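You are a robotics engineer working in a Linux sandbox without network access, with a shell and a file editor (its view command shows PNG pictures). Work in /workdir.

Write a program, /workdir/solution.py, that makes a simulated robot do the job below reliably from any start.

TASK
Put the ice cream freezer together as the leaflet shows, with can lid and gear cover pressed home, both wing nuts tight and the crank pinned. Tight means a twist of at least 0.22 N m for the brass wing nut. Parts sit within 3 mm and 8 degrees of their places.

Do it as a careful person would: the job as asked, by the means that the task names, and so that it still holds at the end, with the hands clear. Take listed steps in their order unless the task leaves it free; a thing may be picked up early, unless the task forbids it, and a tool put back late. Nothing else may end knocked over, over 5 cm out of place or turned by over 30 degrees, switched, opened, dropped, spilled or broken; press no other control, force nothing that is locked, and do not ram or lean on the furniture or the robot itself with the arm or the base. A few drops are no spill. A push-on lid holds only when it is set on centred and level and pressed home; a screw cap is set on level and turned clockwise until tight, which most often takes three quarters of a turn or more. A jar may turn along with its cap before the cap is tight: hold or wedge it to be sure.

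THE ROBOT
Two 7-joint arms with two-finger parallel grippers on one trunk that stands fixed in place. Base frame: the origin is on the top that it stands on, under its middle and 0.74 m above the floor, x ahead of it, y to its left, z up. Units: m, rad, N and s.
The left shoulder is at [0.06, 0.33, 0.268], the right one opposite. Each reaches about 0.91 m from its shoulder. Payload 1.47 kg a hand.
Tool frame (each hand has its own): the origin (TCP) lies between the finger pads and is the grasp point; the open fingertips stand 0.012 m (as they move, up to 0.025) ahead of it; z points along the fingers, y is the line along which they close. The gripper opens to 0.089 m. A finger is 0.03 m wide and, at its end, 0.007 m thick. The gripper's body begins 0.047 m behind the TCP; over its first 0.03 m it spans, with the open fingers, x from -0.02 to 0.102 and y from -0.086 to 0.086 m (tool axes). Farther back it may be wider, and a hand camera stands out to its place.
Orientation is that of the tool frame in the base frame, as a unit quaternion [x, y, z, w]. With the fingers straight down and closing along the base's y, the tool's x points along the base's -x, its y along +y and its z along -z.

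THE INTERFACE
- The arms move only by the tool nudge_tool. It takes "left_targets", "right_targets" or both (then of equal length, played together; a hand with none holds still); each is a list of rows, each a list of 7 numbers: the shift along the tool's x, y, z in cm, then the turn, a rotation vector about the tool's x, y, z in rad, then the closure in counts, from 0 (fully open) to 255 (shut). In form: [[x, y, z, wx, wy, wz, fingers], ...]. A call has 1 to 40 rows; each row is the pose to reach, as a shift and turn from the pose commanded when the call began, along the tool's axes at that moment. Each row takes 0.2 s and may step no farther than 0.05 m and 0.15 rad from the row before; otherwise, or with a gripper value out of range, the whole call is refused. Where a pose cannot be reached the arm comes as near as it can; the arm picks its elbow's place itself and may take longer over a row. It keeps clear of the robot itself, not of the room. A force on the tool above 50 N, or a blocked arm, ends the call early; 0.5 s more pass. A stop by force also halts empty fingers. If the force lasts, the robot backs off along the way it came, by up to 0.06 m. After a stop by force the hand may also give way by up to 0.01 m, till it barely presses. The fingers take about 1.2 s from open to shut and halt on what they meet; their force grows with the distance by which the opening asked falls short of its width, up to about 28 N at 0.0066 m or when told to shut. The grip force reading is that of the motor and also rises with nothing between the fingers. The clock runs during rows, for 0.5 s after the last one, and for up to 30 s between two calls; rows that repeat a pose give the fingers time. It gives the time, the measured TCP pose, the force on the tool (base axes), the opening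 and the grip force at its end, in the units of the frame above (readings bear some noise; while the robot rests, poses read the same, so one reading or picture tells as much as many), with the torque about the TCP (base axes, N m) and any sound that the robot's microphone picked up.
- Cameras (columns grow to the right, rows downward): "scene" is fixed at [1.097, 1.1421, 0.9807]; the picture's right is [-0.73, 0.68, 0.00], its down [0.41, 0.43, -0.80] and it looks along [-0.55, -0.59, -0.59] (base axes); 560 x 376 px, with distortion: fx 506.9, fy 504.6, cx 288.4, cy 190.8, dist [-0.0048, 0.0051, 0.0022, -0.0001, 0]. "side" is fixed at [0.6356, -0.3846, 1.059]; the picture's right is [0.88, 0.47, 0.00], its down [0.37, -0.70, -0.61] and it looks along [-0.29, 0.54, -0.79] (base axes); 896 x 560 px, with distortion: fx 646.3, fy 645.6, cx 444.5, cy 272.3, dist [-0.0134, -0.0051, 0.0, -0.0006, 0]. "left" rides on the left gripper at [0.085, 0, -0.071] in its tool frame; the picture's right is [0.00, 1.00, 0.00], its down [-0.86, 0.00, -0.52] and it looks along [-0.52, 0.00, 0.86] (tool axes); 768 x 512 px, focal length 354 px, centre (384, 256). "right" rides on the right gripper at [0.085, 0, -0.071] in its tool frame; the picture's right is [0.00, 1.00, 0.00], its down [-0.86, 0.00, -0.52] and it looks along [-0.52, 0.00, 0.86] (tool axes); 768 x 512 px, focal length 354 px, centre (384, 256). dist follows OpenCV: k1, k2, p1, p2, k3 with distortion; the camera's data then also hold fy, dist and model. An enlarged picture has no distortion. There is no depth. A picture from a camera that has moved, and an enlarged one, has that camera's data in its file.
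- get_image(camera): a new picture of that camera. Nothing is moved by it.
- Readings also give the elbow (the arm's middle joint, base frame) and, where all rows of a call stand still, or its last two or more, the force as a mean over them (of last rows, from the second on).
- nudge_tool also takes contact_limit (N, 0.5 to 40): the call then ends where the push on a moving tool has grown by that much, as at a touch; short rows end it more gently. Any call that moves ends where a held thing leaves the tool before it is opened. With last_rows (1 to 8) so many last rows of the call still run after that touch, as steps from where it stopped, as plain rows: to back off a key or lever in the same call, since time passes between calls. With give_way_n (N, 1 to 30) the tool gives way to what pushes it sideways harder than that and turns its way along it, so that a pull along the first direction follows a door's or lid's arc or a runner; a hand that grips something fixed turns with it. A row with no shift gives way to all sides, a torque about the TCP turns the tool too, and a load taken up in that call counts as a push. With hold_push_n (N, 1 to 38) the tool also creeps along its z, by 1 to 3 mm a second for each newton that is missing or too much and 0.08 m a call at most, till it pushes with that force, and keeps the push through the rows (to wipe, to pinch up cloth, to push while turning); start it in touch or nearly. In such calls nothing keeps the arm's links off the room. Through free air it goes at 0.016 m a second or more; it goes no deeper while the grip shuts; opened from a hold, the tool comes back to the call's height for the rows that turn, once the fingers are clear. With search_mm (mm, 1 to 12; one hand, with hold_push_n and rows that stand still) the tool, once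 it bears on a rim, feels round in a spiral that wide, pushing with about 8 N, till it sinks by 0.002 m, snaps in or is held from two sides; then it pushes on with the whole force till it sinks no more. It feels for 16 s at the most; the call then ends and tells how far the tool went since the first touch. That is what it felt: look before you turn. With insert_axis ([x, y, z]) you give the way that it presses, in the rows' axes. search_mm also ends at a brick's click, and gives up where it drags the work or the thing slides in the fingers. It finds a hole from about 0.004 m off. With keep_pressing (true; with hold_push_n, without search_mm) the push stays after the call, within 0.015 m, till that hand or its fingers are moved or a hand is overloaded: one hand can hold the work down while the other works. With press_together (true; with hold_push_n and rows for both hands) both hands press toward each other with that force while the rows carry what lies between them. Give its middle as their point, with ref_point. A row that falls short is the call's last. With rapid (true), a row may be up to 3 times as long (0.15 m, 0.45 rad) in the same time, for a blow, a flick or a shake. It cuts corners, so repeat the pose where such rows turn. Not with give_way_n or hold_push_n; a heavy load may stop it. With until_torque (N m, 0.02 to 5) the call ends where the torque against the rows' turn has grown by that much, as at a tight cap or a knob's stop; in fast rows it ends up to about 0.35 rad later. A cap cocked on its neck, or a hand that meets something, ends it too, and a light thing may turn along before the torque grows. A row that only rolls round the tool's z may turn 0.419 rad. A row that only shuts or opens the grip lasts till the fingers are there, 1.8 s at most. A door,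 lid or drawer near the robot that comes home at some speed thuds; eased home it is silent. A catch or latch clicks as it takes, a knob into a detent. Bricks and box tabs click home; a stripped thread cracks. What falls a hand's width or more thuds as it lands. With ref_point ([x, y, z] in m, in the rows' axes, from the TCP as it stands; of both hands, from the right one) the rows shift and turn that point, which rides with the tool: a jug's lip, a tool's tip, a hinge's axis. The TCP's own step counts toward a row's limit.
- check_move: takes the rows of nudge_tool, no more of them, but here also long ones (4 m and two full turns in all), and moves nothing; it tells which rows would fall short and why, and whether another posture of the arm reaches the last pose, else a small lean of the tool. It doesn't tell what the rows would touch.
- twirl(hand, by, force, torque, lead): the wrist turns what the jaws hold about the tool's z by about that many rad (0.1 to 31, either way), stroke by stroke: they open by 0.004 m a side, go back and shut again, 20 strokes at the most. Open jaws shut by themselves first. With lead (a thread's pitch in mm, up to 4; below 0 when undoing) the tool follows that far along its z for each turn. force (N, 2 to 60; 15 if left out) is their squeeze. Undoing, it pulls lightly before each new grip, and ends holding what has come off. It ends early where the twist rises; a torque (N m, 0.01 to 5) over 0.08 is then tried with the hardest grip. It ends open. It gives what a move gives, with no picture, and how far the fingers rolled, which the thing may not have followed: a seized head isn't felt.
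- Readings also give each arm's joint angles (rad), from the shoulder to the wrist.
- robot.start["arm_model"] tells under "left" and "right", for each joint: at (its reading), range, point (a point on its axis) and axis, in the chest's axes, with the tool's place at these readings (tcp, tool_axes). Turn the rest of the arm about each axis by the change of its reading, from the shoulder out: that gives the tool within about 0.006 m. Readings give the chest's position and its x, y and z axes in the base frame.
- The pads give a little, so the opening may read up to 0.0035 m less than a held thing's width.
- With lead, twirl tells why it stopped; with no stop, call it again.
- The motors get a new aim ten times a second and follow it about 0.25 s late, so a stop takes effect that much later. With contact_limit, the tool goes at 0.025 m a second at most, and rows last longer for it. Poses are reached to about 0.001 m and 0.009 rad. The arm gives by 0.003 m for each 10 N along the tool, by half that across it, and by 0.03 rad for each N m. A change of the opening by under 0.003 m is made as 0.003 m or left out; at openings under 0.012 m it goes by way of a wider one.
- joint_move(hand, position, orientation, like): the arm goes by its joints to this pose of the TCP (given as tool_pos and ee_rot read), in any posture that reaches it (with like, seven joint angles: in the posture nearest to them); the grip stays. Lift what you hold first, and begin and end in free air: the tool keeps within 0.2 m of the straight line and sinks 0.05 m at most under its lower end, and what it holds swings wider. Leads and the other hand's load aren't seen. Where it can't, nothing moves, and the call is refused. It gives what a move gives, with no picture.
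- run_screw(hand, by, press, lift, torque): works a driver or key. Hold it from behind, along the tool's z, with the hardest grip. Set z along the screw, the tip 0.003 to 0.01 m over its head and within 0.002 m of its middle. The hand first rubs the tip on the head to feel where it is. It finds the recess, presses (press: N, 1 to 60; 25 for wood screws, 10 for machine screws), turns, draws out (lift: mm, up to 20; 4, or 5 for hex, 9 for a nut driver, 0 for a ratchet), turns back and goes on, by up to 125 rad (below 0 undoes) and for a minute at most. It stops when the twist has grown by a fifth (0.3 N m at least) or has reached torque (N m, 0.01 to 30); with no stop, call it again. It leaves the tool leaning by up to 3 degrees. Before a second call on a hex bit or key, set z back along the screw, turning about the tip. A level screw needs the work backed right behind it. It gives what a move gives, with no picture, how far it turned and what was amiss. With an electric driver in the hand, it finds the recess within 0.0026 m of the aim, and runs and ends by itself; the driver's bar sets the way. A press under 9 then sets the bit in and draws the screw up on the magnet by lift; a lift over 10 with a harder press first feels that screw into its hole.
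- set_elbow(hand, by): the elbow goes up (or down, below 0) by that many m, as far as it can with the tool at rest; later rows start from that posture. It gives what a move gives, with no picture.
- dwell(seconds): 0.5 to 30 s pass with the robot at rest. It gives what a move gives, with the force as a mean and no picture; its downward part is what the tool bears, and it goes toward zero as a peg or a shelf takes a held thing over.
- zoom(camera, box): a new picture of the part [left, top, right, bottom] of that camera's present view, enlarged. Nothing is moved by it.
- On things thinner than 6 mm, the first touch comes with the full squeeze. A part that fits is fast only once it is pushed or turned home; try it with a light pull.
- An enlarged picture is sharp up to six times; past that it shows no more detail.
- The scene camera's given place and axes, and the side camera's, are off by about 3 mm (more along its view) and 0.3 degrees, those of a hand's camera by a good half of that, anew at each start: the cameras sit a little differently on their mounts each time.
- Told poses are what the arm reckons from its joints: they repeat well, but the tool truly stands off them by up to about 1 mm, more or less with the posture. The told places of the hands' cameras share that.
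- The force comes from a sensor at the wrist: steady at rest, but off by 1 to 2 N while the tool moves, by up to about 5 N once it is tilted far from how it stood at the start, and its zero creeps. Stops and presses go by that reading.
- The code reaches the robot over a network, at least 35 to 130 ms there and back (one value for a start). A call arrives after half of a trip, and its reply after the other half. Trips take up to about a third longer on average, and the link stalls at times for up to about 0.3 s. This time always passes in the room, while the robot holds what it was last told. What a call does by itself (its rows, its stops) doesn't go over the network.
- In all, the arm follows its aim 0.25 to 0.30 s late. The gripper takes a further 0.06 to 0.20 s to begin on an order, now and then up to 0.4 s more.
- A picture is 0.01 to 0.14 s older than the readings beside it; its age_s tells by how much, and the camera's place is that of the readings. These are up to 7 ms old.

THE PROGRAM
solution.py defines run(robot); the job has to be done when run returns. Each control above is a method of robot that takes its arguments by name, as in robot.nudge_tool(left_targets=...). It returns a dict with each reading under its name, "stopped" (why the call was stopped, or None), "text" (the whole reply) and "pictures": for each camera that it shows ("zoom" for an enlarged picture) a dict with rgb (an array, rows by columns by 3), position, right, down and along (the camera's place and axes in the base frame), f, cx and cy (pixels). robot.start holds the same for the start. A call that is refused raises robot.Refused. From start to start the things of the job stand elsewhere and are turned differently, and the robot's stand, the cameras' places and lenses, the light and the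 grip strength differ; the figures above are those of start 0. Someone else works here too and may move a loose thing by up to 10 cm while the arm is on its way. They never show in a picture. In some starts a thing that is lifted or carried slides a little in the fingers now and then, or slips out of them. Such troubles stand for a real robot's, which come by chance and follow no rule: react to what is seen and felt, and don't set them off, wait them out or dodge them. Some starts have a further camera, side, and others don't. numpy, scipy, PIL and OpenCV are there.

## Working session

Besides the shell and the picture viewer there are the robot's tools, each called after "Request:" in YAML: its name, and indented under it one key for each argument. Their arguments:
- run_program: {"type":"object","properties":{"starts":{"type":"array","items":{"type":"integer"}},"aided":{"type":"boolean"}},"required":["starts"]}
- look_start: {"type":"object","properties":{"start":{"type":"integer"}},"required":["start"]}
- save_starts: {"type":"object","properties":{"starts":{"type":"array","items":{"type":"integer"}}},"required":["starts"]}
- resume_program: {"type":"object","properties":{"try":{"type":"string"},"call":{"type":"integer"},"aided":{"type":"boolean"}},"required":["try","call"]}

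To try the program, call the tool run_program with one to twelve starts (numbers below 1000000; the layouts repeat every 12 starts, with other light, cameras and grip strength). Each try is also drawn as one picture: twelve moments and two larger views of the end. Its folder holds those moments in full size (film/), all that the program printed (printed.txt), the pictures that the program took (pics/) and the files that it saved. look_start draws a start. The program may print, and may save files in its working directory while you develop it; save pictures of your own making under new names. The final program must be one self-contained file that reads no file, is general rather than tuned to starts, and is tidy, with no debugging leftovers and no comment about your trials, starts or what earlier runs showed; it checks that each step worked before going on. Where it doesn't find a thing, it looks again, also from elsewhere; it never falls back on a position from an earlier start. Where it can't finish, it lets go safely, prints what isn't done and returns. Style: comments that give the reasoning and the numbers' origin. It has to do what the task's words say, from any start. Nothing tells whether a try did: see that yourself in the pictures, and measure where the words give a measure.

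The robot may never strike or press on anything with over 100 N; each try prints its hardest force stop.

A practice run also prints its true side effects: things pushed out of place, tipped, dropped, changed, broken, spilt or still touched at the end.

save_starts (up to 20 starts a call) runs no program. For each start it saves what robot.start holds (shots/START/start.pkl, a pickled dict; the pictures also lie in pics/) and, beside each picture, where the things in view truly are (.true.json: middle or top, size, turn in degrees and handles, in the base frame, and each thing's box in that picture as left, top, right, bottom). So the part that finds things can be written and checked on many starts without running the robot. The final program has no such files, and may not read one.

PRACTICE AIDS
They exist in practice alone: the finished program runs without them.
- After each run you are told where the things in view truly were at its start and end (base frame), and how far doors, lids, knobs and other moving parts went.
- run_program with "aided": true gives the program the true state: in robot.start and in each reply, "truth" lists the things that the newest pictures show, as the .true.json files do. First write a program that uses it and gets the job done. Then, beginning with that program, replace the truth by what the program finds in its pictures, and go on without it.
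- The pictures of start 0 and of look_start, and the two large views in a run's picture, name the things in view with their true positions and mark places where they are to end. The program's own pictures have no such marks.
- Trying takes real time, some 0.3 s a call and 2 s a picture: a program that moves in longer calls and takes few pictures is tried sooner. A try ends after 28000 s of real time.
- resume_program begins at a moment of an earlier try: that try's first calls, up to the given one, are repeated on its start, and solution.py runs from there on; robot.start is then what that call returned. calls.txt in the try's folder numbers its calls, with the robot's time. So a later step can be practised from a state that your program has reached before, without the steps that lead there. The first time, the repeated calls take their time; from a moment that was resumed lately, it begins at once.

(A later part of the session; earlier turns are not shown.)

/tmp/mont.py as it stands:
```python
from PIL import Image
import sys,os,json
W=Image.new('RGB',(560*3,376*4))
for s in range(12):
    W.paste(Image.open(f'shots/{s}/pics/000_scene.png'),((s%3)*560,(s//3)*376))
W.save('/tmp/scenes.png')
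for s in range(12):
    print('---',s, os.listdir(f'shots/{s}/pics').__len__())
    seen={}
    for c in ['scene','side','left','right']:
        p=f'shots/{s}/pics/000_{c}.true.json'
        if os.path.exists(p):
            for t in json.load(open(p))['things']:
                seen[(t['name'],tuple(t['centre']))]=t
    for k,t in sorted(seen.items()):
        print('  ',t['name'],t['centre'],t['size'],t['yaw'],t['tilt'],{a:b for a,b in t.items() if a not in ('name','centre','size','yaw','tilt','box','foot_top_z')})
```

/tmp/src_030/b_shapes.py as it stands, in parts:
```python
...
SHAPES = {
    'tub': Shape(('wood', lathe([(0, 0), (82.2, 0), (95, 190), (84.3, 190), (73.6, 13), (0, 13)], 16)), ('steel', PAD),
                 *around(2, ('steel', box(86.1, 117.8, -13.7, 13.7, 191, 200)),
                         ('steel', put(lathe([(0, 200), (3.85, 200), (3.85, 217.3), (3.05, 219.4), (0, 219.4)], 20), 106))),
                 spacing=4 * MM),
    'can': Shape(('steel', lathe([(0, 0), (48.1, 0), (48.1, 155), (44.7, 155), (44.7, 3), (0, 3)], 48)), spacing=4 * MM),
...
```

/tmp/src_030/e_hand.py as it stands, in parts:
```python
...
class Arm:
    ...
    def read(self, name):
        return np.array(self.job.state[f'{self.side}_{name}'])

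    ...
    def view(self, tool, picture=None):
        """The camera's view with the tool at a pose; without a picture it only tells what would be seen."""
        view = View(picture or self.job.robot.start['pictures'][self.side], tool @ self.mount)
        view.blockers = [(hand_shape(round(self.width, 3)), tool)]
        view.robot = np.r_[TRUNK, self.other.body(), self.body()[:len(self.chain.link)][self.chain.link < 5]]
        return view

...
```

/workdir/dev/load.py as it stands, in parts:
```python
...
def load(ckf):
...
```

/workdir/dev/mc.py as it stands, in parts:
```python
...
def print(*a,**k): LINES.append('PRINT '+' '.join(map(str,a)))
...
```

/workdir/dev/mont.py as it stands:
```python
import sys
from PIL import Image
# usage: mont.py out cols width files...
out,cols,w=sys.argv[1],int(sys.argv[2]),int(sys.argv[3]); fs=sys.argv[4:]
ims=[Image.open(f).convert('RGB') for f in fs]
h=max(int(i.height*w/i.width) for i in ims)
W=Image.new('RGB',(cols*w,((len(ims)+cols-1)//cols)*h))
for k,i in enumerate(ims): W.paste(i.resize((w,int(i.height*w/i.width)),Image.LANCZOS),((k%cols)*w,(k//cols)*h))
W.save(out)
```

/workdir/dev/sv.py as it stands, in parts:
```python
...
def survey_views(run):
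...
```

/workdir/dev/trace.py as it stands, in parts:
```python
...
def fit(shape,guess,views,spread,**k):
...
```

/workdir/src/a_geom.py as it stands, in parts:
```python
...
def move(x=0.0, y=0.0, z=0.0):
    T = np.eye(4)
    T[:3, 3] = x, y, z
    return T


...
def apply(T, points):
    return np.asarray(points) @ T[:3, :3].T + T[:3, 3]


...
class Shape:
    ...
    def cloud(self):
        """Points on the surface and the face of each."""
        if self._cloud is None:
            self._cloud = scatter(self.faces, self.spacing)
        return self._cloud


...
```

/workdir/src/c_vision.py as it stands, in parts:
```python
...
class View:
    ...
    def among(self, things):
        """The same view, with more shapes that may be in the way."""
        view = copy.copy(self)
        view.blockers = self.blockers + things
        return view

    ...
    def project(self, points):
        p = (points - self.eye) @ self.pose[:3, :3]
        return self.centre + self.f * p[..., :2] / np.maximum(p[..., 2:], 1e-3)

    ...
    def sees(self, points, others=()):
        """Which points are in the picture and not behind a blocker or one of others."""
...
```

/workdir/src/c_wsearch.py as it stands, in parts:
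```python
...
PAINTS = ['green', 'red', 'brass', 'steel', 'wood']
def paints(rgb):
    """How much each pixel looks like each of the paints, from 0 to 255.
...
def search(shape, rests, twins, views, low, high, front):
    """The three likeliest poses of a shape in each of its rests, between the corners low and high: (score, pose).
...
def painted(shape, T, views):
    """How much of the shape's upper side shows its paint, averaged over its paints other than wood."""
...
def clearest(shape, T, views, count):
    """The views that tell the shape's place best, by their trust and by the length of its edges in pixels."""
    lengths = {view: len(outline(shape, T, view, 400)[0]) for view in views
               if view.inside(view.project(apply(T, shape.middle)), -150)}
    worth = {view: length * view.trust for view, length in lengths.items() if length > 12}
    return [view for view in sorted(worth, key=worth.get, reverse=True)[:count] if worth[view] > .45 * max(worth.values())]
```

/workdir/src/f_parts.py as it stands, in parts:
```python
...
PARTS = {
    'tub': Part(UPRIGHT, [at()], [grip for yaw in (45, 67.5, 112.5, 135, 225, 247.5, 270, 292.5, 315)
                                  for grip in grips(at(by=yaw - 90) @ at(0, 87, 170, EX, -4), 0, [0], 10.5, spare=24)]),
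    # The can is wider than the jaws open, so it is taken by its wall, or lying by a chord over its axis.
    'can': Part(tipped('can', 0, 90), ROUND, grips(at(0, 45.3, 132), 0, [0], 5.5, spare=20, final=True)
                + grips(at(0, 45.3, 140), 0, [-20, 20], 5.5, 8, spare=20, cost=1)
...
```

```bash
cd /workdir; ls runs/036_start66/pics | tr '\n' ' '; ls runs/036_start66/film; python3 dev/mont.py /tmp/m.png 2 700 runs/036_start66/pics/102_zoom.png runs/036_start66/pics/106_zoom.png runs/036_start66/pics/116_zoom.png runs/036_start66/pics/122_zoom.png
```

```text
000_left.json 000_left.png 000_right.json 000_right.png 000_scene.json 000_scene.png 000_side.json 000_side.png 001_zoom.json 001_zoom.png 002_zoom.json 002_zoom.png 003_zoom.json 003_zoom.png 004_zoom.json 004_zoom.png 005_zoom.json 005_zoom.png 006_zoom.json 006_zoom.png 007_zoom.json 007_zoom.png 008_zoom.json 008_zoom.png 009_zoom.json 009_zoom.png 010_zoom.json 010_zoom.png 011_zoom.json 011_zoom.png 012_zoom.json 012_zoom.png 013_left.json 013_left.png 014_right.json 014_right.png 016_right.json 016_right.png 019_right.json 019_right.png 021_right.json 021_right.png 026_zoom.json 026_zoom.png 029_right.json 029_right.png 039_zoom.json 039_zoom.png 044_left.json 044_left.png 047_left.json 047_left.png 055_zoom.json 055_zoom.png 058_zoom.json 058_zoom.png 066_right.json 066_right.png 068_right.json 068_right.png 072_zoom.json 072_zoom.png 075_zoom.json 075_zoom.png 080_zoom.json 080_zoom.png 083_zoom.json 083_zoom.png 088_zoom.json 088_zoom.png 096_zoom.json 096_zoom.png 099_zoom.json 099_zoom.png 102_zoom.json 102_zoom.png 106_zoom.json 106_zoom.png 116_zoom.json 116_zoom.png 122_zoom.json 122_zoom.png 125_zoom.json 125_zoom.png 130_zoom.json 130_zoom.png 134_right.json 134_right.png 137_right.json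 137_right.png 140_zoom.json 140_zoom.png 143_zoom.json 143_zoom.png 148_zoom.json 148_zoom.png 151_zoom.json 151_zoom.png 155_zoom.json 155_zoom.png 168_zoom.json 168_zoom.png 171_zoom.json 171_zoom.png 174_zoom.json 174_zoom.png 178_zoom.json 178_zoom.png 187_zoom.json 187_zoom.png 197_zoom.json 197_zoom.png 200_zoom.json 200_zoom.png 205_zoom.json 205_zoom.png 211_zoom.json 211_zoom.png 219_zoom.json 219_zoom.png 223_zoom.json 223_zoom.png 226_zoom.json 226_zoom.png 230_zoom.json 230_zoom.png 236_zoom.json 236_zoom.png 239_zoom.json 239_zoom.png 240_zoom.json 240_zoom.png 243_zoom.json 243_zoom.png 244_zoom.json 244_zoom.png 248_zoom.json 248_zoom.png 259_zoom.json 259_zoom.png 265_zoom.json 265_zoom.png 268_zoom.json 268_zoom.png 277_zoom.json 277_zoom.png 280_zoom.json 280_zoom.png 283_zoom.json 283_zoom.png 286_zoom.json 286_zoom.png 288_left.json 288_left.png 290_left.json 290_left.png 293_zoom.json 293_zoom.png 297_zoom.json 297_zoom.png 301_zoom.json 301_zoom.png 304_zoom.json 304_zoom.png 308_left.json 308_left.png 318_left.json 318_left.png 321_zoom.json 321_zoom.png 322_zoom.json 322_zoom.png 323_zoom.json 323_zoom.png 326_zoom.json 326_zoom.png 327_zoom.json 327_zoom.png 328_zoom.json 328_zoom.png 331_left.json 331_left.png 339_zoom.json 339_zoom.png 344_zoom.json 344_zoom.png 347_left.json 347_left.png 349_left.json 349_left.png 351_left.json 351_left.png 354_left.json 354_left.png 356_left.json 356_left.png 360_right.json 360_right.png 362_right.json 362_right.png 364_right.json 364_right.png 366_right.json 366_right.png 368_right.json 368_right.png 369_zoom.json 369_zoom.png 370_zoom.json 370_zoom.png 371_zoom.json 371_zoom.png 372_zoom.json 372_zoom.png 373_zoom.json 373_zoom.png 374_zoom.json 374_zoom.png 375_zoom.json 375_zoom.png 376_zoom.json 376_zoom.png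 381_left.json 381_left.png 383_left.json 383_left.png 386_right.json 386_right.png 388_right.json 388_right.png 390_right.json 390_right.png 392_right.json 392_right.png 394_right.json 394_right.png 396_right.json 396_right.png 398_right.json 398_right.png 400_right.json 400_right.png 405_left.json 405_left.png 407_left.json 407_left.png 409_left.json 409_left.png 411_left.json 411_left.png 413_left.json 413_left.png 414_zoom.json 414_zoom.png 415_zoom.json 415_zoom.png 416_zoom.json 416_zoom.png 417_zoom.json 417_zoom.png 418_zoom.json 418_zoom.png 419_zoom.json 419_zoom.png 420_zoom.json 420_zoom.png 421_zoom.json 421_zoom.png 423_left.json 423_left.png 426_left.json 426_left.png 429_right.json 429_right.png 431_right.json 431_right.png 434_right.json 434_right.png 436_right.json 436_right.png 438_right.json 438_right.png 440_right.json 440_right.png 442_right.json 442_right.png 444_right.json 444_right.png 448_left.json 448_left.png 450_left.json 450_left.png 452_left.json 452_left.png 454_left.json 454_left.png 456_left.json 456_left.png 457_zoom.json 457_zoom.png 458_zoom.json 458_zoom.png 460_zoom.json 460_zoom.png 461_zoom.json 461_zoom.png 462_zoom.json 462_zoom.png 463_zoom.json 463_zoom.png 464_zoom.json 464_zoom.png 465_zoom.json 465_zoom.png 467_left.json 467_left.png 470_left.json 470_left.png 473_right.json 473_right.png 475_right.json 475_right.png 477_right.json 477_right.png 00_0s.png
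01_49s.png
02_90s.png
03_109s.png
04_142s.png
05_182s.png
06_234s.png
07_304s.png
08_381s.png
09_446s.png
10_550s.png
11_672s.png
```

View /tmp/m.png

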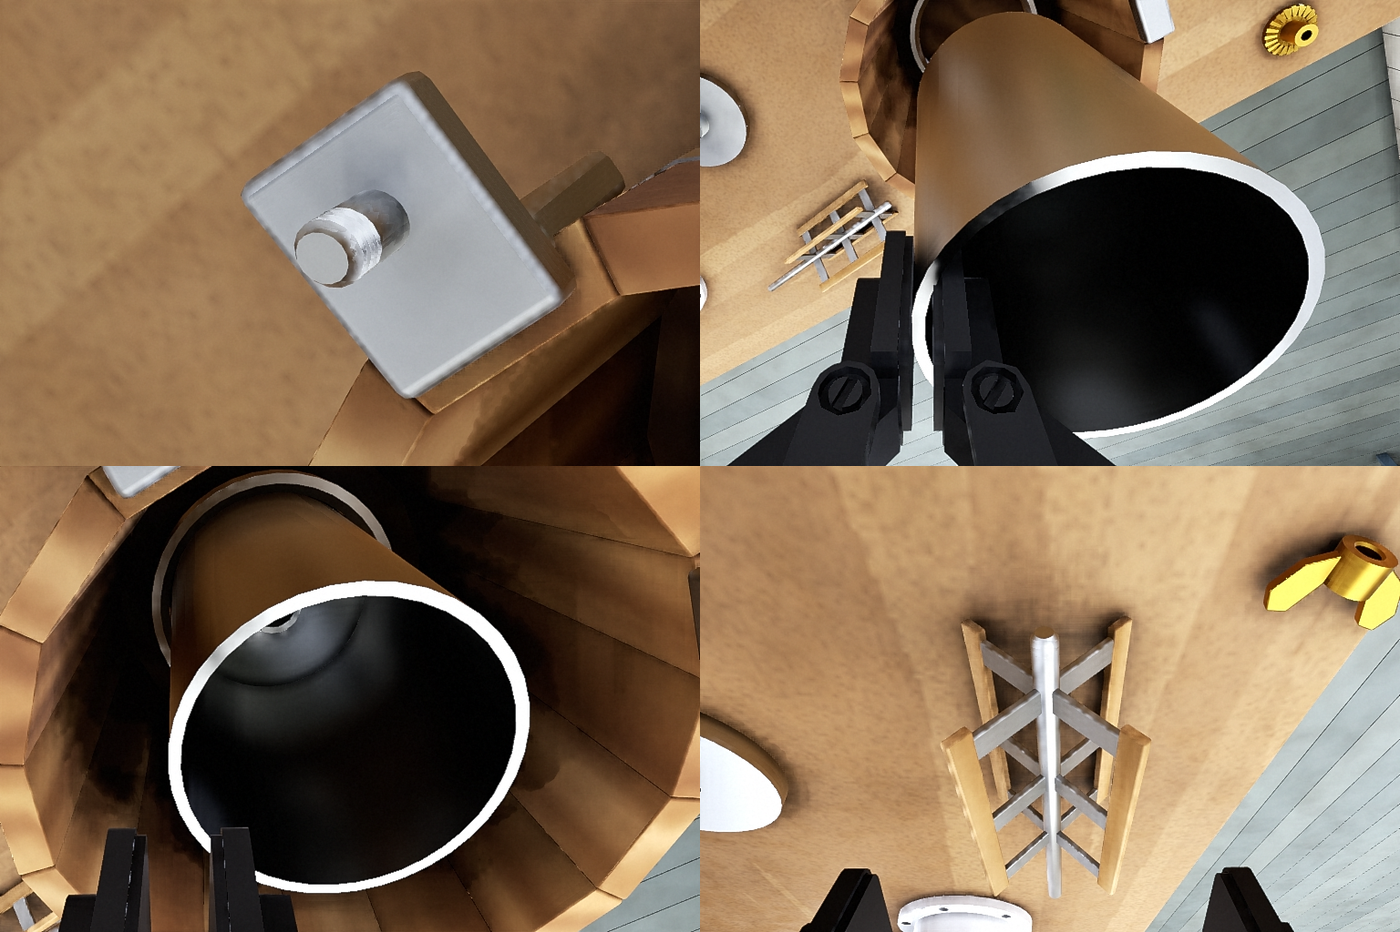

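```bash
cd /workdir; P=runs/036_start66/pics; python3 dev/mont.py /tmp/m.png 2 700 $P/130_zoom.png $P/134_right.png $P/137_right.png $P/140_zoom.png
```

```text
(no output)
```

View /tmp/m.png

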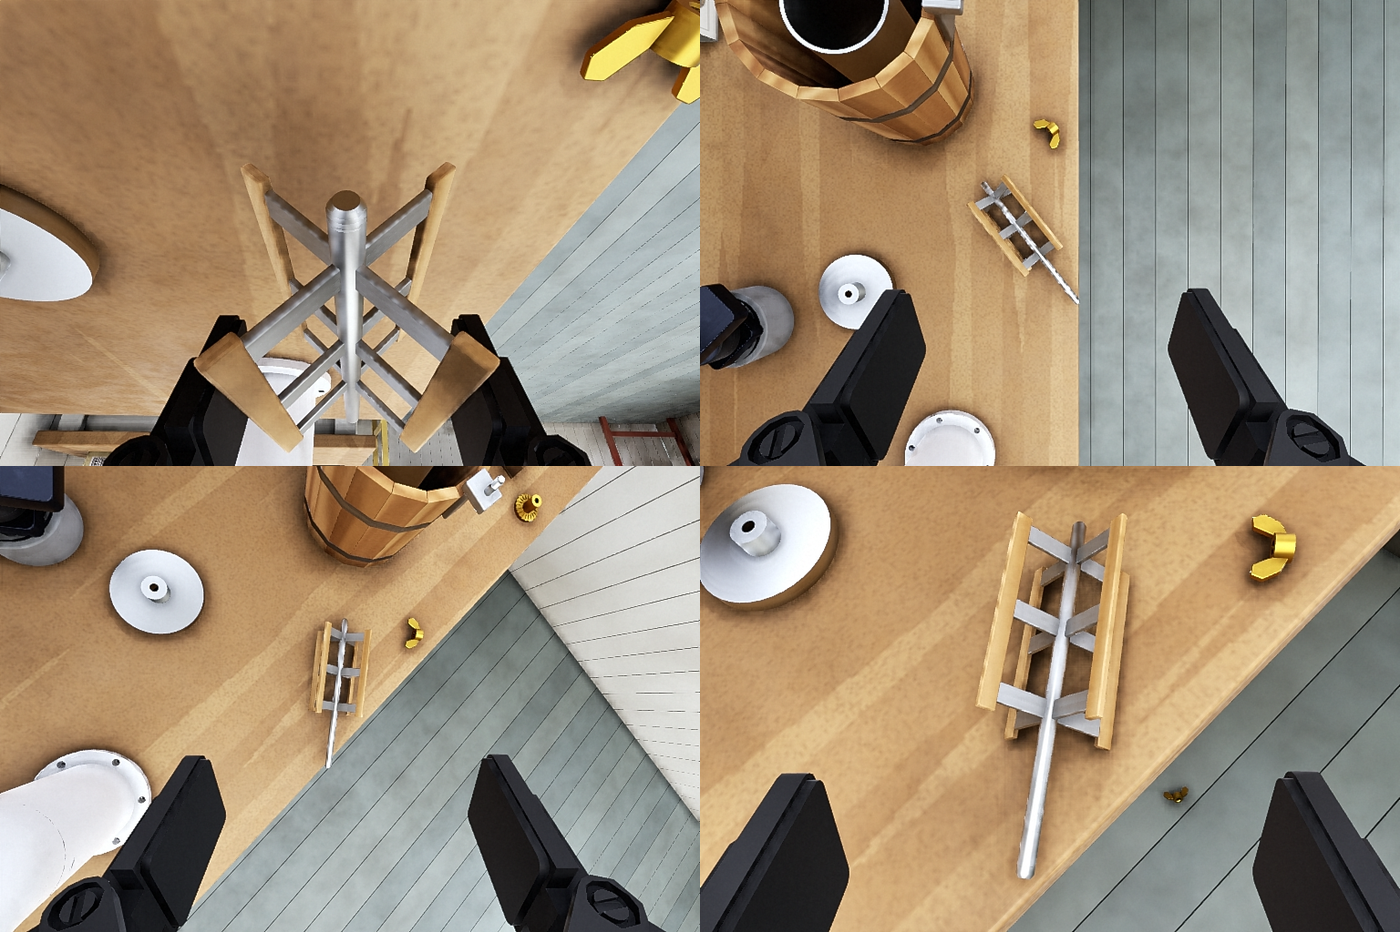

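```bash
cd /workdir; cat dev/sv.py; cat dev/load.py; for d in runs/036_*; do echo $d $(grep "detect pin" $d/log.txt | head -2 | tail -1 | cut -c1-110); done; cat src/c_wsearch.py
```

```text
# offline: survey views from a run's saved pictures (robot masks only roughly)
exec(open('/workdir/dev/load.py').read())
import glob,json
def survey_views(run):
    ck=pickle.load(open(f'/workdir/runs/{run}/ck_survey.pkl','rb')); out=[]
    for f in sorted(glob.glob(f'/workdir/runs/{run}/pics/*.json')):
        k=int(os.path.basename(f).split('_')[0])
        if k==0 or k>ck['calls']: continue
        d=json.load(open(f)); d['rgb']=cv2.imread(f[:-4]+'png')[...,::-1].copy()
        if 'zoom' in f and d['position'][2]<.8: continue
        v=View(d); v.robot=TRUNK
        if 'zoom' in f: v.trust=.2
        else: v.blockers=[(hand_shape(round(OPEN,3)),v.pose@inv(MOUNT))]
        out.append(v)
    return out,ck
import sys; sys.argv=['x']; exec(open('/workdir/dev/mc.py').read())
import base64,zlib
def load(ckf):
    ck=pickle.load(open(f'/workdir/runs/{ckf}.pkl','rb'))
    for pic in ck['start']['pictures'].values(): pic['rgb']=pic['rgb'].shape
    r=Fake(0); job=restore(r,base64.b64encode(zlib.compress(pickle.dumps(ck)))); r.st=dict(ck['state']); r.st['pictures']={}
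    r.ch={a.side:a.chain for a in job.arms}
    for a in job.arms: r.set(a.side,np.array(ck['state'][a.side+'_joint angles']))
    job.state=r.st
    for a in job.arms: a.aim=a.pose; r.aim[a.side]=a.pose
    return job
runs/036_start58 detect pin 15 [array([335., 643., 20.]), array([ 74., 393., 6.])] 1.6s
runs/036_start59 detect pin 15 [array([353., 671., 20.]), array([-105., -261., 6.])] 1.5s
runs/036_start60 detect pin 15 [array([186., 602., 20.]), array([ 64., -268., 6.])] 1.5s
runs/036_start61 detect pin 15 [array([175., 674., 20.]), array([ 90., 386., 6.])] 1.6s
runs/036_start62 detect pin 15 [array([148., 636., 20.]), array([ 91., -273., 6.])] 1.5s
runs/036_start63 detect pin 15 [array([168., 568., 20.]), array([ 102., -279., 6.])] 1.5s
runs/036_start64 detect pin 15 [array([266., 645., 20.]), array([124., 335., 6.])] 1.6s
runs/036_start65 detect pin 15 [array([167., 585., 20.]), array([ -86., -355., 6.])] 1.6s
runs/036_start66 detect pin 15 [array([ 91., -272., 6.]), array([126., 327., 6.])] 1.5s
runs/036_start69 detect pin 15 [array([668., 447., 20.]), array([ 85., -271., 6.])] 1.6s


# ---------------------------------------------------------------------------
# Search: all views are laid onto level layers, and a thing's top view is slid over them
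# ---------------------------------------------------------------------------

PAINTS = ['green', 'red', 'brass', 'steel', 'wood']


def paints(rgb):
    """How much each pixel looks like each of the paints, from 0 to 255.

    The ratios green/red and blue/green are taken relative to those of the table's wood,
    which removes brightness and colour cast. The bounds were read off close-ups of the parts.
    """
    logs = np.log(cv2.GaussianBlur(rgb.astype(np.float32), (0, 0), .7) + 8)
    a, b = logs[..., 1] - logs[..., 0], logs[..., 2] - logs[..., 1]
    wood = (np.abs(a + .27) < .16) & (np.abs(b + .42) < .2) & (logs[..., 1] > 4.1)
    a, b = (x - (np.median(x[wood]) if wood.mean() > .08 else usual) for x, usual in ((a, -.27), (b, -.41)))

    def ramp(x, low, high):
        return np.clip((x - low) / (high - low), 0, 1)

    green = ramp(a - .6 * np.maximum(b, 0), .15, .3)
    found = [green, ramp(np.minimum(b, 0) - a, .15, .35),
             ramp(1.5 * np.minimum(a, 0) - np.maximum(a - .2, 0) - b, .12, .3),
             ramp(np.minimum(b, 2.5 * a), .12, .28) * (1 - green)]
    return (255 * np.stack(found + [1 - np.max(found, 0)], -1)).astype(np.uint8)


def uncovered(view):
    """The picture's pixels that show neither the robot nor a blocker."""
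    mask = np.ones(view.rgb.shape[:2], np.uint8)
    for shape, T in view.blockers:
        faces = apply(T, shape.faces)
        for face in view.project(faces[(view.depth(faces) > .005).all(1)]):
            cv2.fillConvexPoly(mask, np.clip(face, -9999, 9999).astype(np.int32), 0)
    for ball in view.robot[view.depth(view.robot[:, :3]) > view.robot[:, 3] + .02]:
        cv2.circle(mask, view.project(ball[:3]).astype(int).tolist(), int(view.f * ball[3] / view.depth(ball[:3])), 0, -1)
    return cv2.erode(mask, None)


class Layers:
    """The paints and edges that the views show, on average, in each cell of a level layer."""

    def __init__(self, views, low, high, cell):
        self.size = np.ceil((high - low) / cell).astype(int)
        self.cells = np.array([(0, cell, low[0]), (cell, 0, low[1]), (0, 0, 0), (0, 0, 1)])     # from column and row to a point
        self.sources, self.known = [], {}
        for view in views:
            blur = max(.3 * cell * view.f / view.eye[2] * view.pose[2, 2] ** 2, .3)
            tone = (np.sqrt(view.rgb + np.float32(8)) * 15.7).astype(np.uint8)
            self.sources.append((view, uncovered(view), *(cv2.GaussianBlur(x, (0, 0), blur) for x in (tone, view.paints))))

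    @staticmethod
    def _warped(image, warp, size, how=cv2.INTER_LINEAR):
        return cv2.warpPerspective(image, warp, size, flags=how | cv2.WARP_INVERSE_MAP)

    def at(self, z):
        """Seven maps: the five paints, and the edges' strength times cosine and sine of twice their normal's heading."""
        if z not in self.known:
            total = np.zeros((*self.size, 7), np.float32)
            weights = np.full_like(total[..., :1], .2)
            for view, mask, tone, paint in self.sources:
                lens = np.array([(view.f, 0, view.centre[0]), (0, view.f, view.centre[1]), (0, 0, 1)])
                warp = lens @ inv(view.pose)[:3] @ (self.cells + np.outer(np.eye(4)[2], EZ) * z)
                weight = cv2.erode(self._warped(mask, warp, total.shape[1::-1], cv2.INTER_NEAREST), None)
                weight *= warp[2, 0] * np.arange(total.shape[1]) + warp[2, 1] * np.arange(len(total))[:, None] > -warp[2, 2]
                j, i, width, height = cv2.boundingRect(weight)
                if min(width, height) > 2:
                    warp, part = warp @ ((1, 0, j), (0, 1, i), (0, 0, 1)), np.s_[i:i + height, j:j + width]
                    flat = self._warped(tone, warp, (width, height))
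                    dx, dy = (cv2.Sobel(flat, cv2.CV_32F, *order, scale=1 / 4) for order in ((0, 1), (1, 0)))
                    xx, xy, yy = (np.einsum('ijk,ijk->ij', p, q) for p, q in ((dx, dx), (dx, dy), (dy, dy)))
                    edges = np.stack([xx - yy, 2 * xy], -1) / (xx + yy + 20 ** 2)[..., None]
                    total[part] += weight[part][..., None] * np.dstack([self._warped(paint, warp, (width, height)) / np.float32(255), edges])
                    weights[part] += weight[part][..., None]
            self.known[z] = np.ascontiguousarray(cv2.GaussianBlur(total / weights, (0, 0), .6).transpose(2, 0, 1))
        return self.known[z]


def top_view(shape, rest, cell):
    """What marks a resting shape from above: points on its paints, on the table round it and on its edges."""
    lens = dict(rgb=np.zeros((1, 1, 3)), f=4000, cx=1000, cy=1000)
    view = View(lens, move(*apply(rest, shape.middle) + 2 * EZ) @ turn(EX * math.pi))
    view.size = np.array([2000, 2000])

    def plain(points, count):
        """Some of the points that can be seen from most sides."""
        seen = sum(~hidden(points, apply(inv(rest), view.eye + side), shape.faces) for side in (0, EX, EY, -EX, -EY))
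        k = np.flatnonzero(seen >= 4)
        return np.random.default_rng(0).permutation(k)[:count]

    points, faces = shape.cloud()
    up = np.flatnonzero((shape.normals[faces] @ rest[2, :3] > .4) & np.isin(shape.colours[faces], PAINTS))
    up = up[::len(up) // 1500 + 1]
    marks = []
    for paint in sorted(set(shape.colours[faces[up]])):
        some = points[up[shape.colours[faces[up]] == paint]]
        marks.append((PAINTS.index(paint), apply(rest, some[plain(some, 30)])))
    marks = [(paint, some) for paint, some in marks if len(some) > 3]
    edge, along = outline(shape, rest, view, 200)
    k = plain(edge, 70)
    edge, along = apply(rest, edge[k]), along[k] @ rest[:3, :3].T
    rim = edge + np.cross(unit(along * (1, 1, 0)), EZ) * (.004 + 1.5 * cell) * np.array([1, -1])[:, None, None]
    rim = rim.reshape(-1, 3)
    rim = rim[cKDTree(apply(rest, points)[:, :2]).query(rim[:, :2])[0] > .003 + cell][:40]
    return marks, rim, edge, np.arctan2(along[:, 1], along[:, 0]) + math.pi / 2


def search(shape, rests, twins, views, low, high, front):
    """The three likeliest poses of a shape in each of its rests, between the corners low and high: (score, pose).

    Given a pose front, only those count that are behind it and face its way within 30 degrees.
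    """
    cell = float(np.clip(shape.radius / 22, .0028, .012))
    pad = int(shape.radius / cell) + 5
    layers = Layers(views, np.subtract(low[:2], pad * cell), np.add(high[:2], pad * cell), cell)
    rows, columns = layers.size - 2 * pad
    found, blank = [], np.zeros((rows, columns), np.float32)
    if front is not None:
        i, j = np.indices(blank.shape) + pad
        blank[np.dstack([j, i, i * 0 + 1]) @ (inv(front) @ layers.cells)[0] > -shape.radius / 2] = -9
    for rest in rests:
        rest = move(*-apply(rest, shape.middle) * (1, 1, 0)) @ rest
        marks, rim, edge, normals = top_view(shape, rest, cell)
        own = [paint for paint, _ in marks if PAINTS[paint] != 'wood']
        period = 2 * math.pi / (len(twins) if abs(rest[2, 2]) > .99 else 1)
        steps = 1 if period < 1 else int(period * min(shape.radius / cell, 20) / 1.7) + 1
        peaks, chosen = [], []
        for yaw in np.linspace(0, period, steps, endpoint=False):
            if front is not None and math.cos(yaw - heading(front[:3, 0])) < math.cos(30 * DEG):
                continue
            terms = [(paint, some, 1 / len(marks)) for paint, some in marks]
            terms += [(paint, rim, -.7 / len(own)) for paint in own]
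            terms += [(5, edge, 2 * np.cos(2 * (normals + yaw))), (6, edge, 2 * np.sin(2 * (normals + yaw)))]
            score = blank.copy()
            for feature, points, weight in terms:
                cells = np.round(apply(turn(EZ * yaw), points) / (cell, cell, 2.5 * cell)).astype(int) + (pad, pad, 0)
                for (i, j, k), w in zip(cells, np.broadcast_to(weight, len(points)) / max(len(points), 1)):
                    cv2.scaleAdd(layers.at(k * 2.5 * cell)[feature, i:i + rows, j:j + columns], float(w), score, score)
            for _ in range(3):
                i, j = np.unravel_index(score.argmax(), score.shape)
                peaks.append((float(score[i, j]), move(*layers.cells[:3] @ (j + pad, i + pad, 1)) @ turn(EZ * yaw) @ rest))
                cv2.circle(score, (int(j), int(i)), pad // 2, -9, -1)
        probe = shape.cloud()[0][::20]
        for score, T in sorted(peaks, key=FIRST, reverse=True):
            if len(chosen) < 3 and all(norm(apply(T, probe) - apply(U, probe)).mean() > .35 * shape.radius for _, U in chosen):
                chosen.append((score, T))
        found += chosen
    return found


def painted(shape, T, views):
    """How much of the shape's upper side shows its paint, averaged over its paints other than wood."""
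    points, faces = shape.cloud()
    shares = []
    for k, paint in enumerate(PAINTS[:-1]):
        up = np.flatnonzero((shape.colours[faces] == paint) & (shape.normals[faces] @ T[2, :3] > .4))
        some = apply(T, points[up[::len(up) // 150 + 1]])
        values = [view.paints[(*np.round(view.project(some[view.sees(some, [(shape, T)])])).astype(int).T[::-1], k)]
                  for view in views]
        if sum(map(len, values)) > 3:
            shares.append(np.concatenate(values).mean() / 255)
    return float(np.mean(shares)) if shares else 0.0


def printed(shape, T, views):
    """How well the shape's front shows print. That has sharp steps on over a sixth of it, bare boards on a twentieth."""
    points, faces = shape.cloud()
    points, shares = apply(T, points[shape.normals[faces, 0] > .5]), [0]
    for view in views:
        u, v = np.round(view.project(points[view.sees(points, [(shape, T)])])).astype(int).T
        if len(u) > 30:
            shares.append(np.mean(np.hypot(*map(norm, view.slopes(1)))[v, u] > 40))
    return 3.5 * max(shares)


def clearest(shape, T, views, count):
    """The views that tell the shape's place best, by their trust and by the length of its edges in pixels."""
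    lengths = {view: len(outline(shape, T, view, 400)[0]) for view in views
               if view.inside(view.project(apply(T, shape.middle)), -150)}
    worth = {view: length * view.trust for view, length in lengths.items() if length > 12}
    return [view for view in sorted(worth, key=worth.get, reverse=True)[:count] if worth[view] > .45 * max(worth.values())]
```

```bash
cd /workdir; cat dev/mc.py | head -80; cat > /tmp/t1.py <<'EOF'
exec(open('/workdir/dev/sv.py').read())
views,ck=survey_views('036_start66')
print(len(views),[np.round(v.eye,2) for v in views])
job=load('036_start66/ck_survey')
shape=SHAPES['pin']; part=PARTS['pin']
del job.places['pin']
things=[(SHAPES[o],T) for o,T in job.places.items()]
vs=[v.among(things) for v in views]
for score,T in search(shape,part.rests,part.twins,vs,(-.2,-.6),(.9,.9),None):
    some=clearest(shape,T,vs,3)
    T2,q=fit(shape,T,some,(.004,.004,.001,.01,.01,.08),count=120)
    print(round(score,2),np.round(apply(T,shape.middle)*1000),len(some),np.round(q,2),painted(shape,T2,some),painted(shape,T2,vs))
T=move(.672,.308,0)
for v in vs: print(np.round(v.eye,2),np.round(v.project(apply(T,shape.middle))),v.sees(apply(T,shape.cloud()[0][::20]),[]).mean())
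EOF
timeout 300 python3 /tmp/t1.py
```

```text
# offline: run install() with perfect vision on a kinematic stand-in, from random dropped poses
import sys,os,io,contextlib,traceback
os.chdir('/tmp'); __name__='offline'
_argv=sys.argv; sys.argv=['x']; exec(open('/workdir/dev/feas.py').read()); sys.argv=_argv
LINES=[]
def log(*a): LINES.append(' '.join(f'{x:.4g}' if isinstance(x,float) else str(x) for x in a))
def print(*a,**k): LINES.append('PRINT '+' '.join(map(str,a)))
import builtins; say=lambda *a: builtins.print(*a,flush=True)
Job.call=_call
Job.locate=lambda s,arm,name,shift=0: None
Job.inspect=lambda s,arm: True
Job.snap=lambda s,arm,*a: (None,arm.pose)
Job.measure=lambda s,arm,name,guess,*a,**k: (guess,1.)
Job.press=lambda s,arm,n: True
_fetch=Job.fetch
def fetch(s,name,visit): Fake.grip=visit.grip.width; return _fetch(s,name,visit)
Job.fetch=fetch
Fake.grip=0; _nudge=Fake.nudge_tool
def nudge(s,**k):
    r=_nudge(s,**k)
    for h in s.ch:
        if k.get(h+'_targets') and s.st[h+'_width']<s.grip-.003: s.st[h+'_width']=s.grip
    return s.st
Fake.nudge_tool=nudge
def insert(s,arm,seat,way,lean): arm.glide(seat@inv(arm.hold)); return 0.
Job.insert=insert
def screw(s,arm,name):
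    s.places[name]=s.places['tub']@PARTS[name].seats[0]; arm.held=None; arm.jaws(WINGS_CLEAR); arm.glide(arm.aim@move(z=-BACK))
Job.screw=screw
def attempt(job,name):
    LINES.clear(); t=time.process_time()
    try: _install(job,name); ok=True
    except Trouble as e: ok=False
    plans=[l.split() for l in LINES if l.startswith('PLAN')]
    msgs={}
    for l in LINES:
        if l.startswith(('PRINT','FAKE')): k=l.replace('PRINT the ','').replace('; trying again',''); msgs[k]=msgs.get(k,0)+1
    return ok,' '.join(p[-1] if 'NONE' in p else p[p.index('grip')-1][0]+p[p.index('grip')+1] for p in plans[:7])+' %.0fs '%(time.process_time()-t)+(str(msgs) if msgs else '')
def drop(job,name,rng):
    """A random pose near the way from where the part lies to the tub."""
    a,b=job.places[name][:3,3]*(1,1,0),job.places['tub'][:3,3]; sh=SHAPES[name]
    tree=cKDTree(np.concatenate([apply(T,SHAPES[o].cloud()[0]) for o,T in job.places.items() if o!=name]+[ar.chain.foot+.07*T[:3,0][None] for ar in job.arms for T in turns(24)])*(1,1,0))
    while 1:
        k=rng.integers(len(PARTS[name].rests)); R=PARTS[name].rests[k]
        p=a+rng.random()*(b-a)+np.r_[rng.normal(size=2)*.06,0]
        T=move(*p)@turn(EZ*rng.random()*7)@move(*-apply(R,sh.middle)*(1,1,0))@R
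        if tree.query(apply(T,sh.cloud()[0])*(1,1,0))[0].min()>.002 and norm(p-b)>.09 and all(n@p>o+.03 for n,o in job.wall) and min(norm(p-ar.chain.foot) for ar in job.arms)>.08: return T,k
_cache={}
def stage(n,name):
    f=f'/tmp/mc_{n}.pkl'
    if not os.path.exists(f): j=setup(n); pickle.dump(j.places,open(f,'wb'))
    job=Job(Fake(n)); job.places=pickle.load(open(f,'rb')); job.take_stock(); job.choose_rests(); rest(job)
    for a in job.arms: a.aim=a.pose; job.robot.aim[a.side]=a.pose
    for o in ORDER[:ORDER.index(name)]: seat_it(job,o)
    return job
if sys.argv[0].endswith('mc.py'):
    mode=sys.argv[1]; names=[x.replace('_',' ') for x in sys.argv[2].split(',')] if sys.argv[2]!='all' else ORDER
    for seed in map(int,sys.argv[3:]):
        for name in names:
            job=stage(seed%12,name); info=''
            if mode=='drop':
                T,k=drop(job,name,np.random.default_rng([seed,ORDER.index(name)])); job.places[name]=T
                m=apply(T,SHAPES[name].middle); info='rest%d tub%.0f foot%.0f'%(k,1e3*norm((m-job.places['tub'][:3,3])[:2]),1e3*min(norm(m-a.chain.foot) for a in job.arms))
            try: ok,txt=attempt(job,name)
            except Exception: ok,txt=False,traceback.format_exc()[-400:]
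            say(seed,name,'ok' if ok else 'FAIL',info,txt)
```

```bash
cd /workdir; sed -i 's/print(/say(/' /tmp/t1.py; timeout 300 python3 /tmp/t1.py
```

```text
14 [array([1.26, 0.23, 0.83]), array([1.26, 0.23, 0.83]), array([1.26, 0.23, 0.83]), array([1.26, 0.23, 0.83]), array([1.85, 0.37, 1.27]), array([1.85, 0.37, 1.27]), array([1.85, 0.37, 1.27]), array([1.85, 0.37, 1.27]), array([0.32, 0.3 , 0.48]), array([ 0.46, -0.33,  0.43]), array([ 0.4 , -0.17,  0.55]), array([0.24, 0.05, 0.55]), array([0.45, 0.15, 0.58]), array([0.49, 0.11, 0.3 ])]
0.6 [668. 307.  20.] 3 [0.6  0.52 0.21] 0.9314913844325609 0.6036720142602495
0.52 [478.  13.  20.] 1 [0.23] 0.0 0.0
0.44 [102. -54.  20.] 2 [0.11 0.  ] 0.0 0.0
0.84 [268. 327.   6.] 3 [0.17 0.21 0.23] 0.0 0.3227180527383367
0.81 [ 105. -286.    6.] 2 [0.34 0.29] 0.5 0.39850490196078436
0.8 [ 97. 383.   6.] 2 [0.5  0.35] 0.5 0.5
[1.26 0.23 0.83] [660. 555.] 0.0
[1.26 0.23 0.83] [206. 555.] 0.0
[1.26 0.23 0.83] [660. 248.] 0.0
[1.26 0.23 0.83] [206. 248.] 1.0
[1.85 0.37 1.27] [935. 703.] 0.0
[1.85 0.37 1.27] [200. 701.] 0.0
[1.85 0.37 1.27] [935. 243.] 0.0
[1.85 0.37 1.27] [200. 242.] 1.0
[0.32 0.3  0.48] [386. 293.] 1.0
[ 0.46 -0.33  0.43] [880. 228.] 0.0
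[ 0.4  -0.17  0.55] [727. 224.] 1.0
[0.24 0.05 0.55] [541. 637.] 0.0
[0.45 0.15 0.58] [573. 184.] 1.0
[0.49 0.11 0.3 ] [ 916. -671.] 0.0
```

```bash
cd /workdir; cat > /tmp/t1.py <<'EOF'
exec(open('/workdir/dev/sv.py').read())
def shares(shape, T, views):
    points, faces = shape.cloud(); out={}
    for k, paint in enumerate(PAINTS[:-1]):
        up = np.flatnonzero((shape.colours[faces] == paint) & (shape.normals[faces] @ T[2, :3] > .4))
        some = apply(T, points[up[::len(up) // 150 + 1]])
        values = [view.paints[(*np.round(view.project(some[view.sees(some, [(shape, T)])])).astype(int).T[::-1], k)] for view in views]
        if sum(map(len, values)) > 3: out[paint]=round(float(np.concatenate(values).mean() / 255),2)
    return out
for run in sorted(os.listdir('/workdir/runs')):
    if run[:3] not in ('034','036'): continue
    views,ck=survey_views(run)
    job=load(run+'/ck_survey')
    row=[]
    for name in ('frame','crank','pin'):
        shape=SHAPES[name]; T=job.places[name]
        things=[(SHAPES[o],U) for o,U in job.places.items() if o!=name]
        vs=[v.among(things) for v in views]
        row.append((name,shares(shape,T,clearest(shape,T,vs,3))))
    part=PARTS['pin']
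    found=[(round(s,2)) for s,U in search(shape,part.rests[:1],part.twins,vs,(-.2,-.6),(.9,.9),None)]
    say(run,row,found)
EOF
timeout 560 python3 /tmp/t1.py
```

```text
034_start48 [('frame', {'green': 0.81, 'steel': 0.83}), ('crank', {'green': 0.83, 'red': 0.84}), ('pin', {'red': 0.94})] [0.8, 0.66, 0.48]
034_start49 [('frame', {'green': 0.88, 'steel': 0.87}), ('crank', {'green': 0.83, 'red': 0.79}), ('pin', {'red': 0.84})] [0.89, 0.8, 0.75]
034_start50 [('frame', {'green': 0.38, 'steel': 0.69}), ('crank', {'green': 0.48, 'red': 0.69}), ('pin', {'red': 1.0})] [0.88, 0.5, 0.46]
034_start51 [('frame', {'green': 0.65, 'steel': 0.94}), ('crank', {'green': 0.91, 'red': 0.71}), ('pin', {'red': 0.99})] [0.86, 0.52, 0.52]
034_start52 [('frame', {'green': 0.74, 'steel': 0.98}), ('crank', {'green': 0.75, 'red': 0.54}), ('pin', {'red': 0.86})] [1.04, 0.48, 0.47]
034_start53 [('frame', {'green': 0.53, 'steel': 0.82}), ('crank', {'green': 0.67, 'red': 0.47}), ('pin', {'red': 0.83})] [0.75, 0.48, 0.46]
034_start54 [('frame', {'green': 0.79, 'steel': 0.81}), ('crank', {'green': 0.92, 'red': 0.81}), ('pin', {'red': 1.0})] [1.04, 0.45, 0.4]
034_start55 [('frame', {'green': 0.48, 'steel': 0.62}), ('crank', {'green': 0.48, 'red': 0.66}), ('pin', {'red': 0.54})] [0.74, 0.59, 0.56]
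034_start56 [('frame', {'green': 0.65, 'steel': 0.99}), ('crank', {'green': 0.67, 'red': 0.65}), ('pin', {'red': 0.75})] [0.58, 0.53, 0.45]
034_start57 [('frame', {'green': 0.54, 'steel': 0.86}), ('crank', {'green': 0.59, 'red': 0.62}), ('pin', {'red': 0.96})] [0.75, 0.74, 0.71]
036_start58 [('frame', {'green': 0.65, 'steel': 0.9}), ('crank', {'green': 0.57, 'red': 0.65}), ('pin', {'red': 0.96})] [0.91, 0.45, 0.45]
036_start59 [('frame', {'green': 0.57, 'steel': 0.79}), ('crank', {'green': 0.7, 'red': 0.67}), ('pin', {'red': 0.86})] [0.85, 0.5, 0.48]
036_start60 [('frame', {'green': 0.65, 'steel': 0.98}), ('crank', {'green': 0.47, 'red': 0.85}), ('pin', {'red': 0.99})] [1.26, 0.74, 0.56]
036_start61 [('frame', {'green': 0.86, 'steel': 1.0}), ('crank', {'green': 0.89, 'red': 0.79}), ('pin', {'red': 1.0})] [0.83, 0.63, 0.53]
036_start62 [('frame', {'green': 0.4, 'steel': 0.84}), ('crank', {'green': 0.61, 'red': 0.71}), ('pin', {'red': 0.77})] [1.07, 0.87, 0.55]
036_start63 [('frame', {'green': 0.71, 'steel': 0.99}), ('crank', {'green': 0.92, 'red': 0.88}), ('pin', {'red': 1.0})] [1.06, 0.48, 0.48]
036_start64 [('frame', {'green': 0.52, 'steel': 0.7}), ('crank', {'green': 0.62, 'red': 0.81}), ('pin', {'red': 0.97})] [0.77, 0.58, 0.44]
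036_start65 [('frame', {'green': 0.61, 'steel': 0.97}), ('crank', {'green': 0.7, 'red': 0.59}), ('pin', {'red': 0.98})] [1.31, 0.46, 0.44]
036_start66 [('frame', {'green': 0.68, 'steel': 0.9}), ('crank', {'green': 0.9, 'red': 0.74}), ('pin', {'red': 0.0, 'steel': 0.45})] [0.6, 0.52, 0.44]
036_start69 [('frame', {'green': 0.71, 'steel': 0.96}), ('crank', {'green': 0.93, 'red': 0.76}), ('pin', {'red': 0.96})] [0.91, 0.73, 0.49]
```

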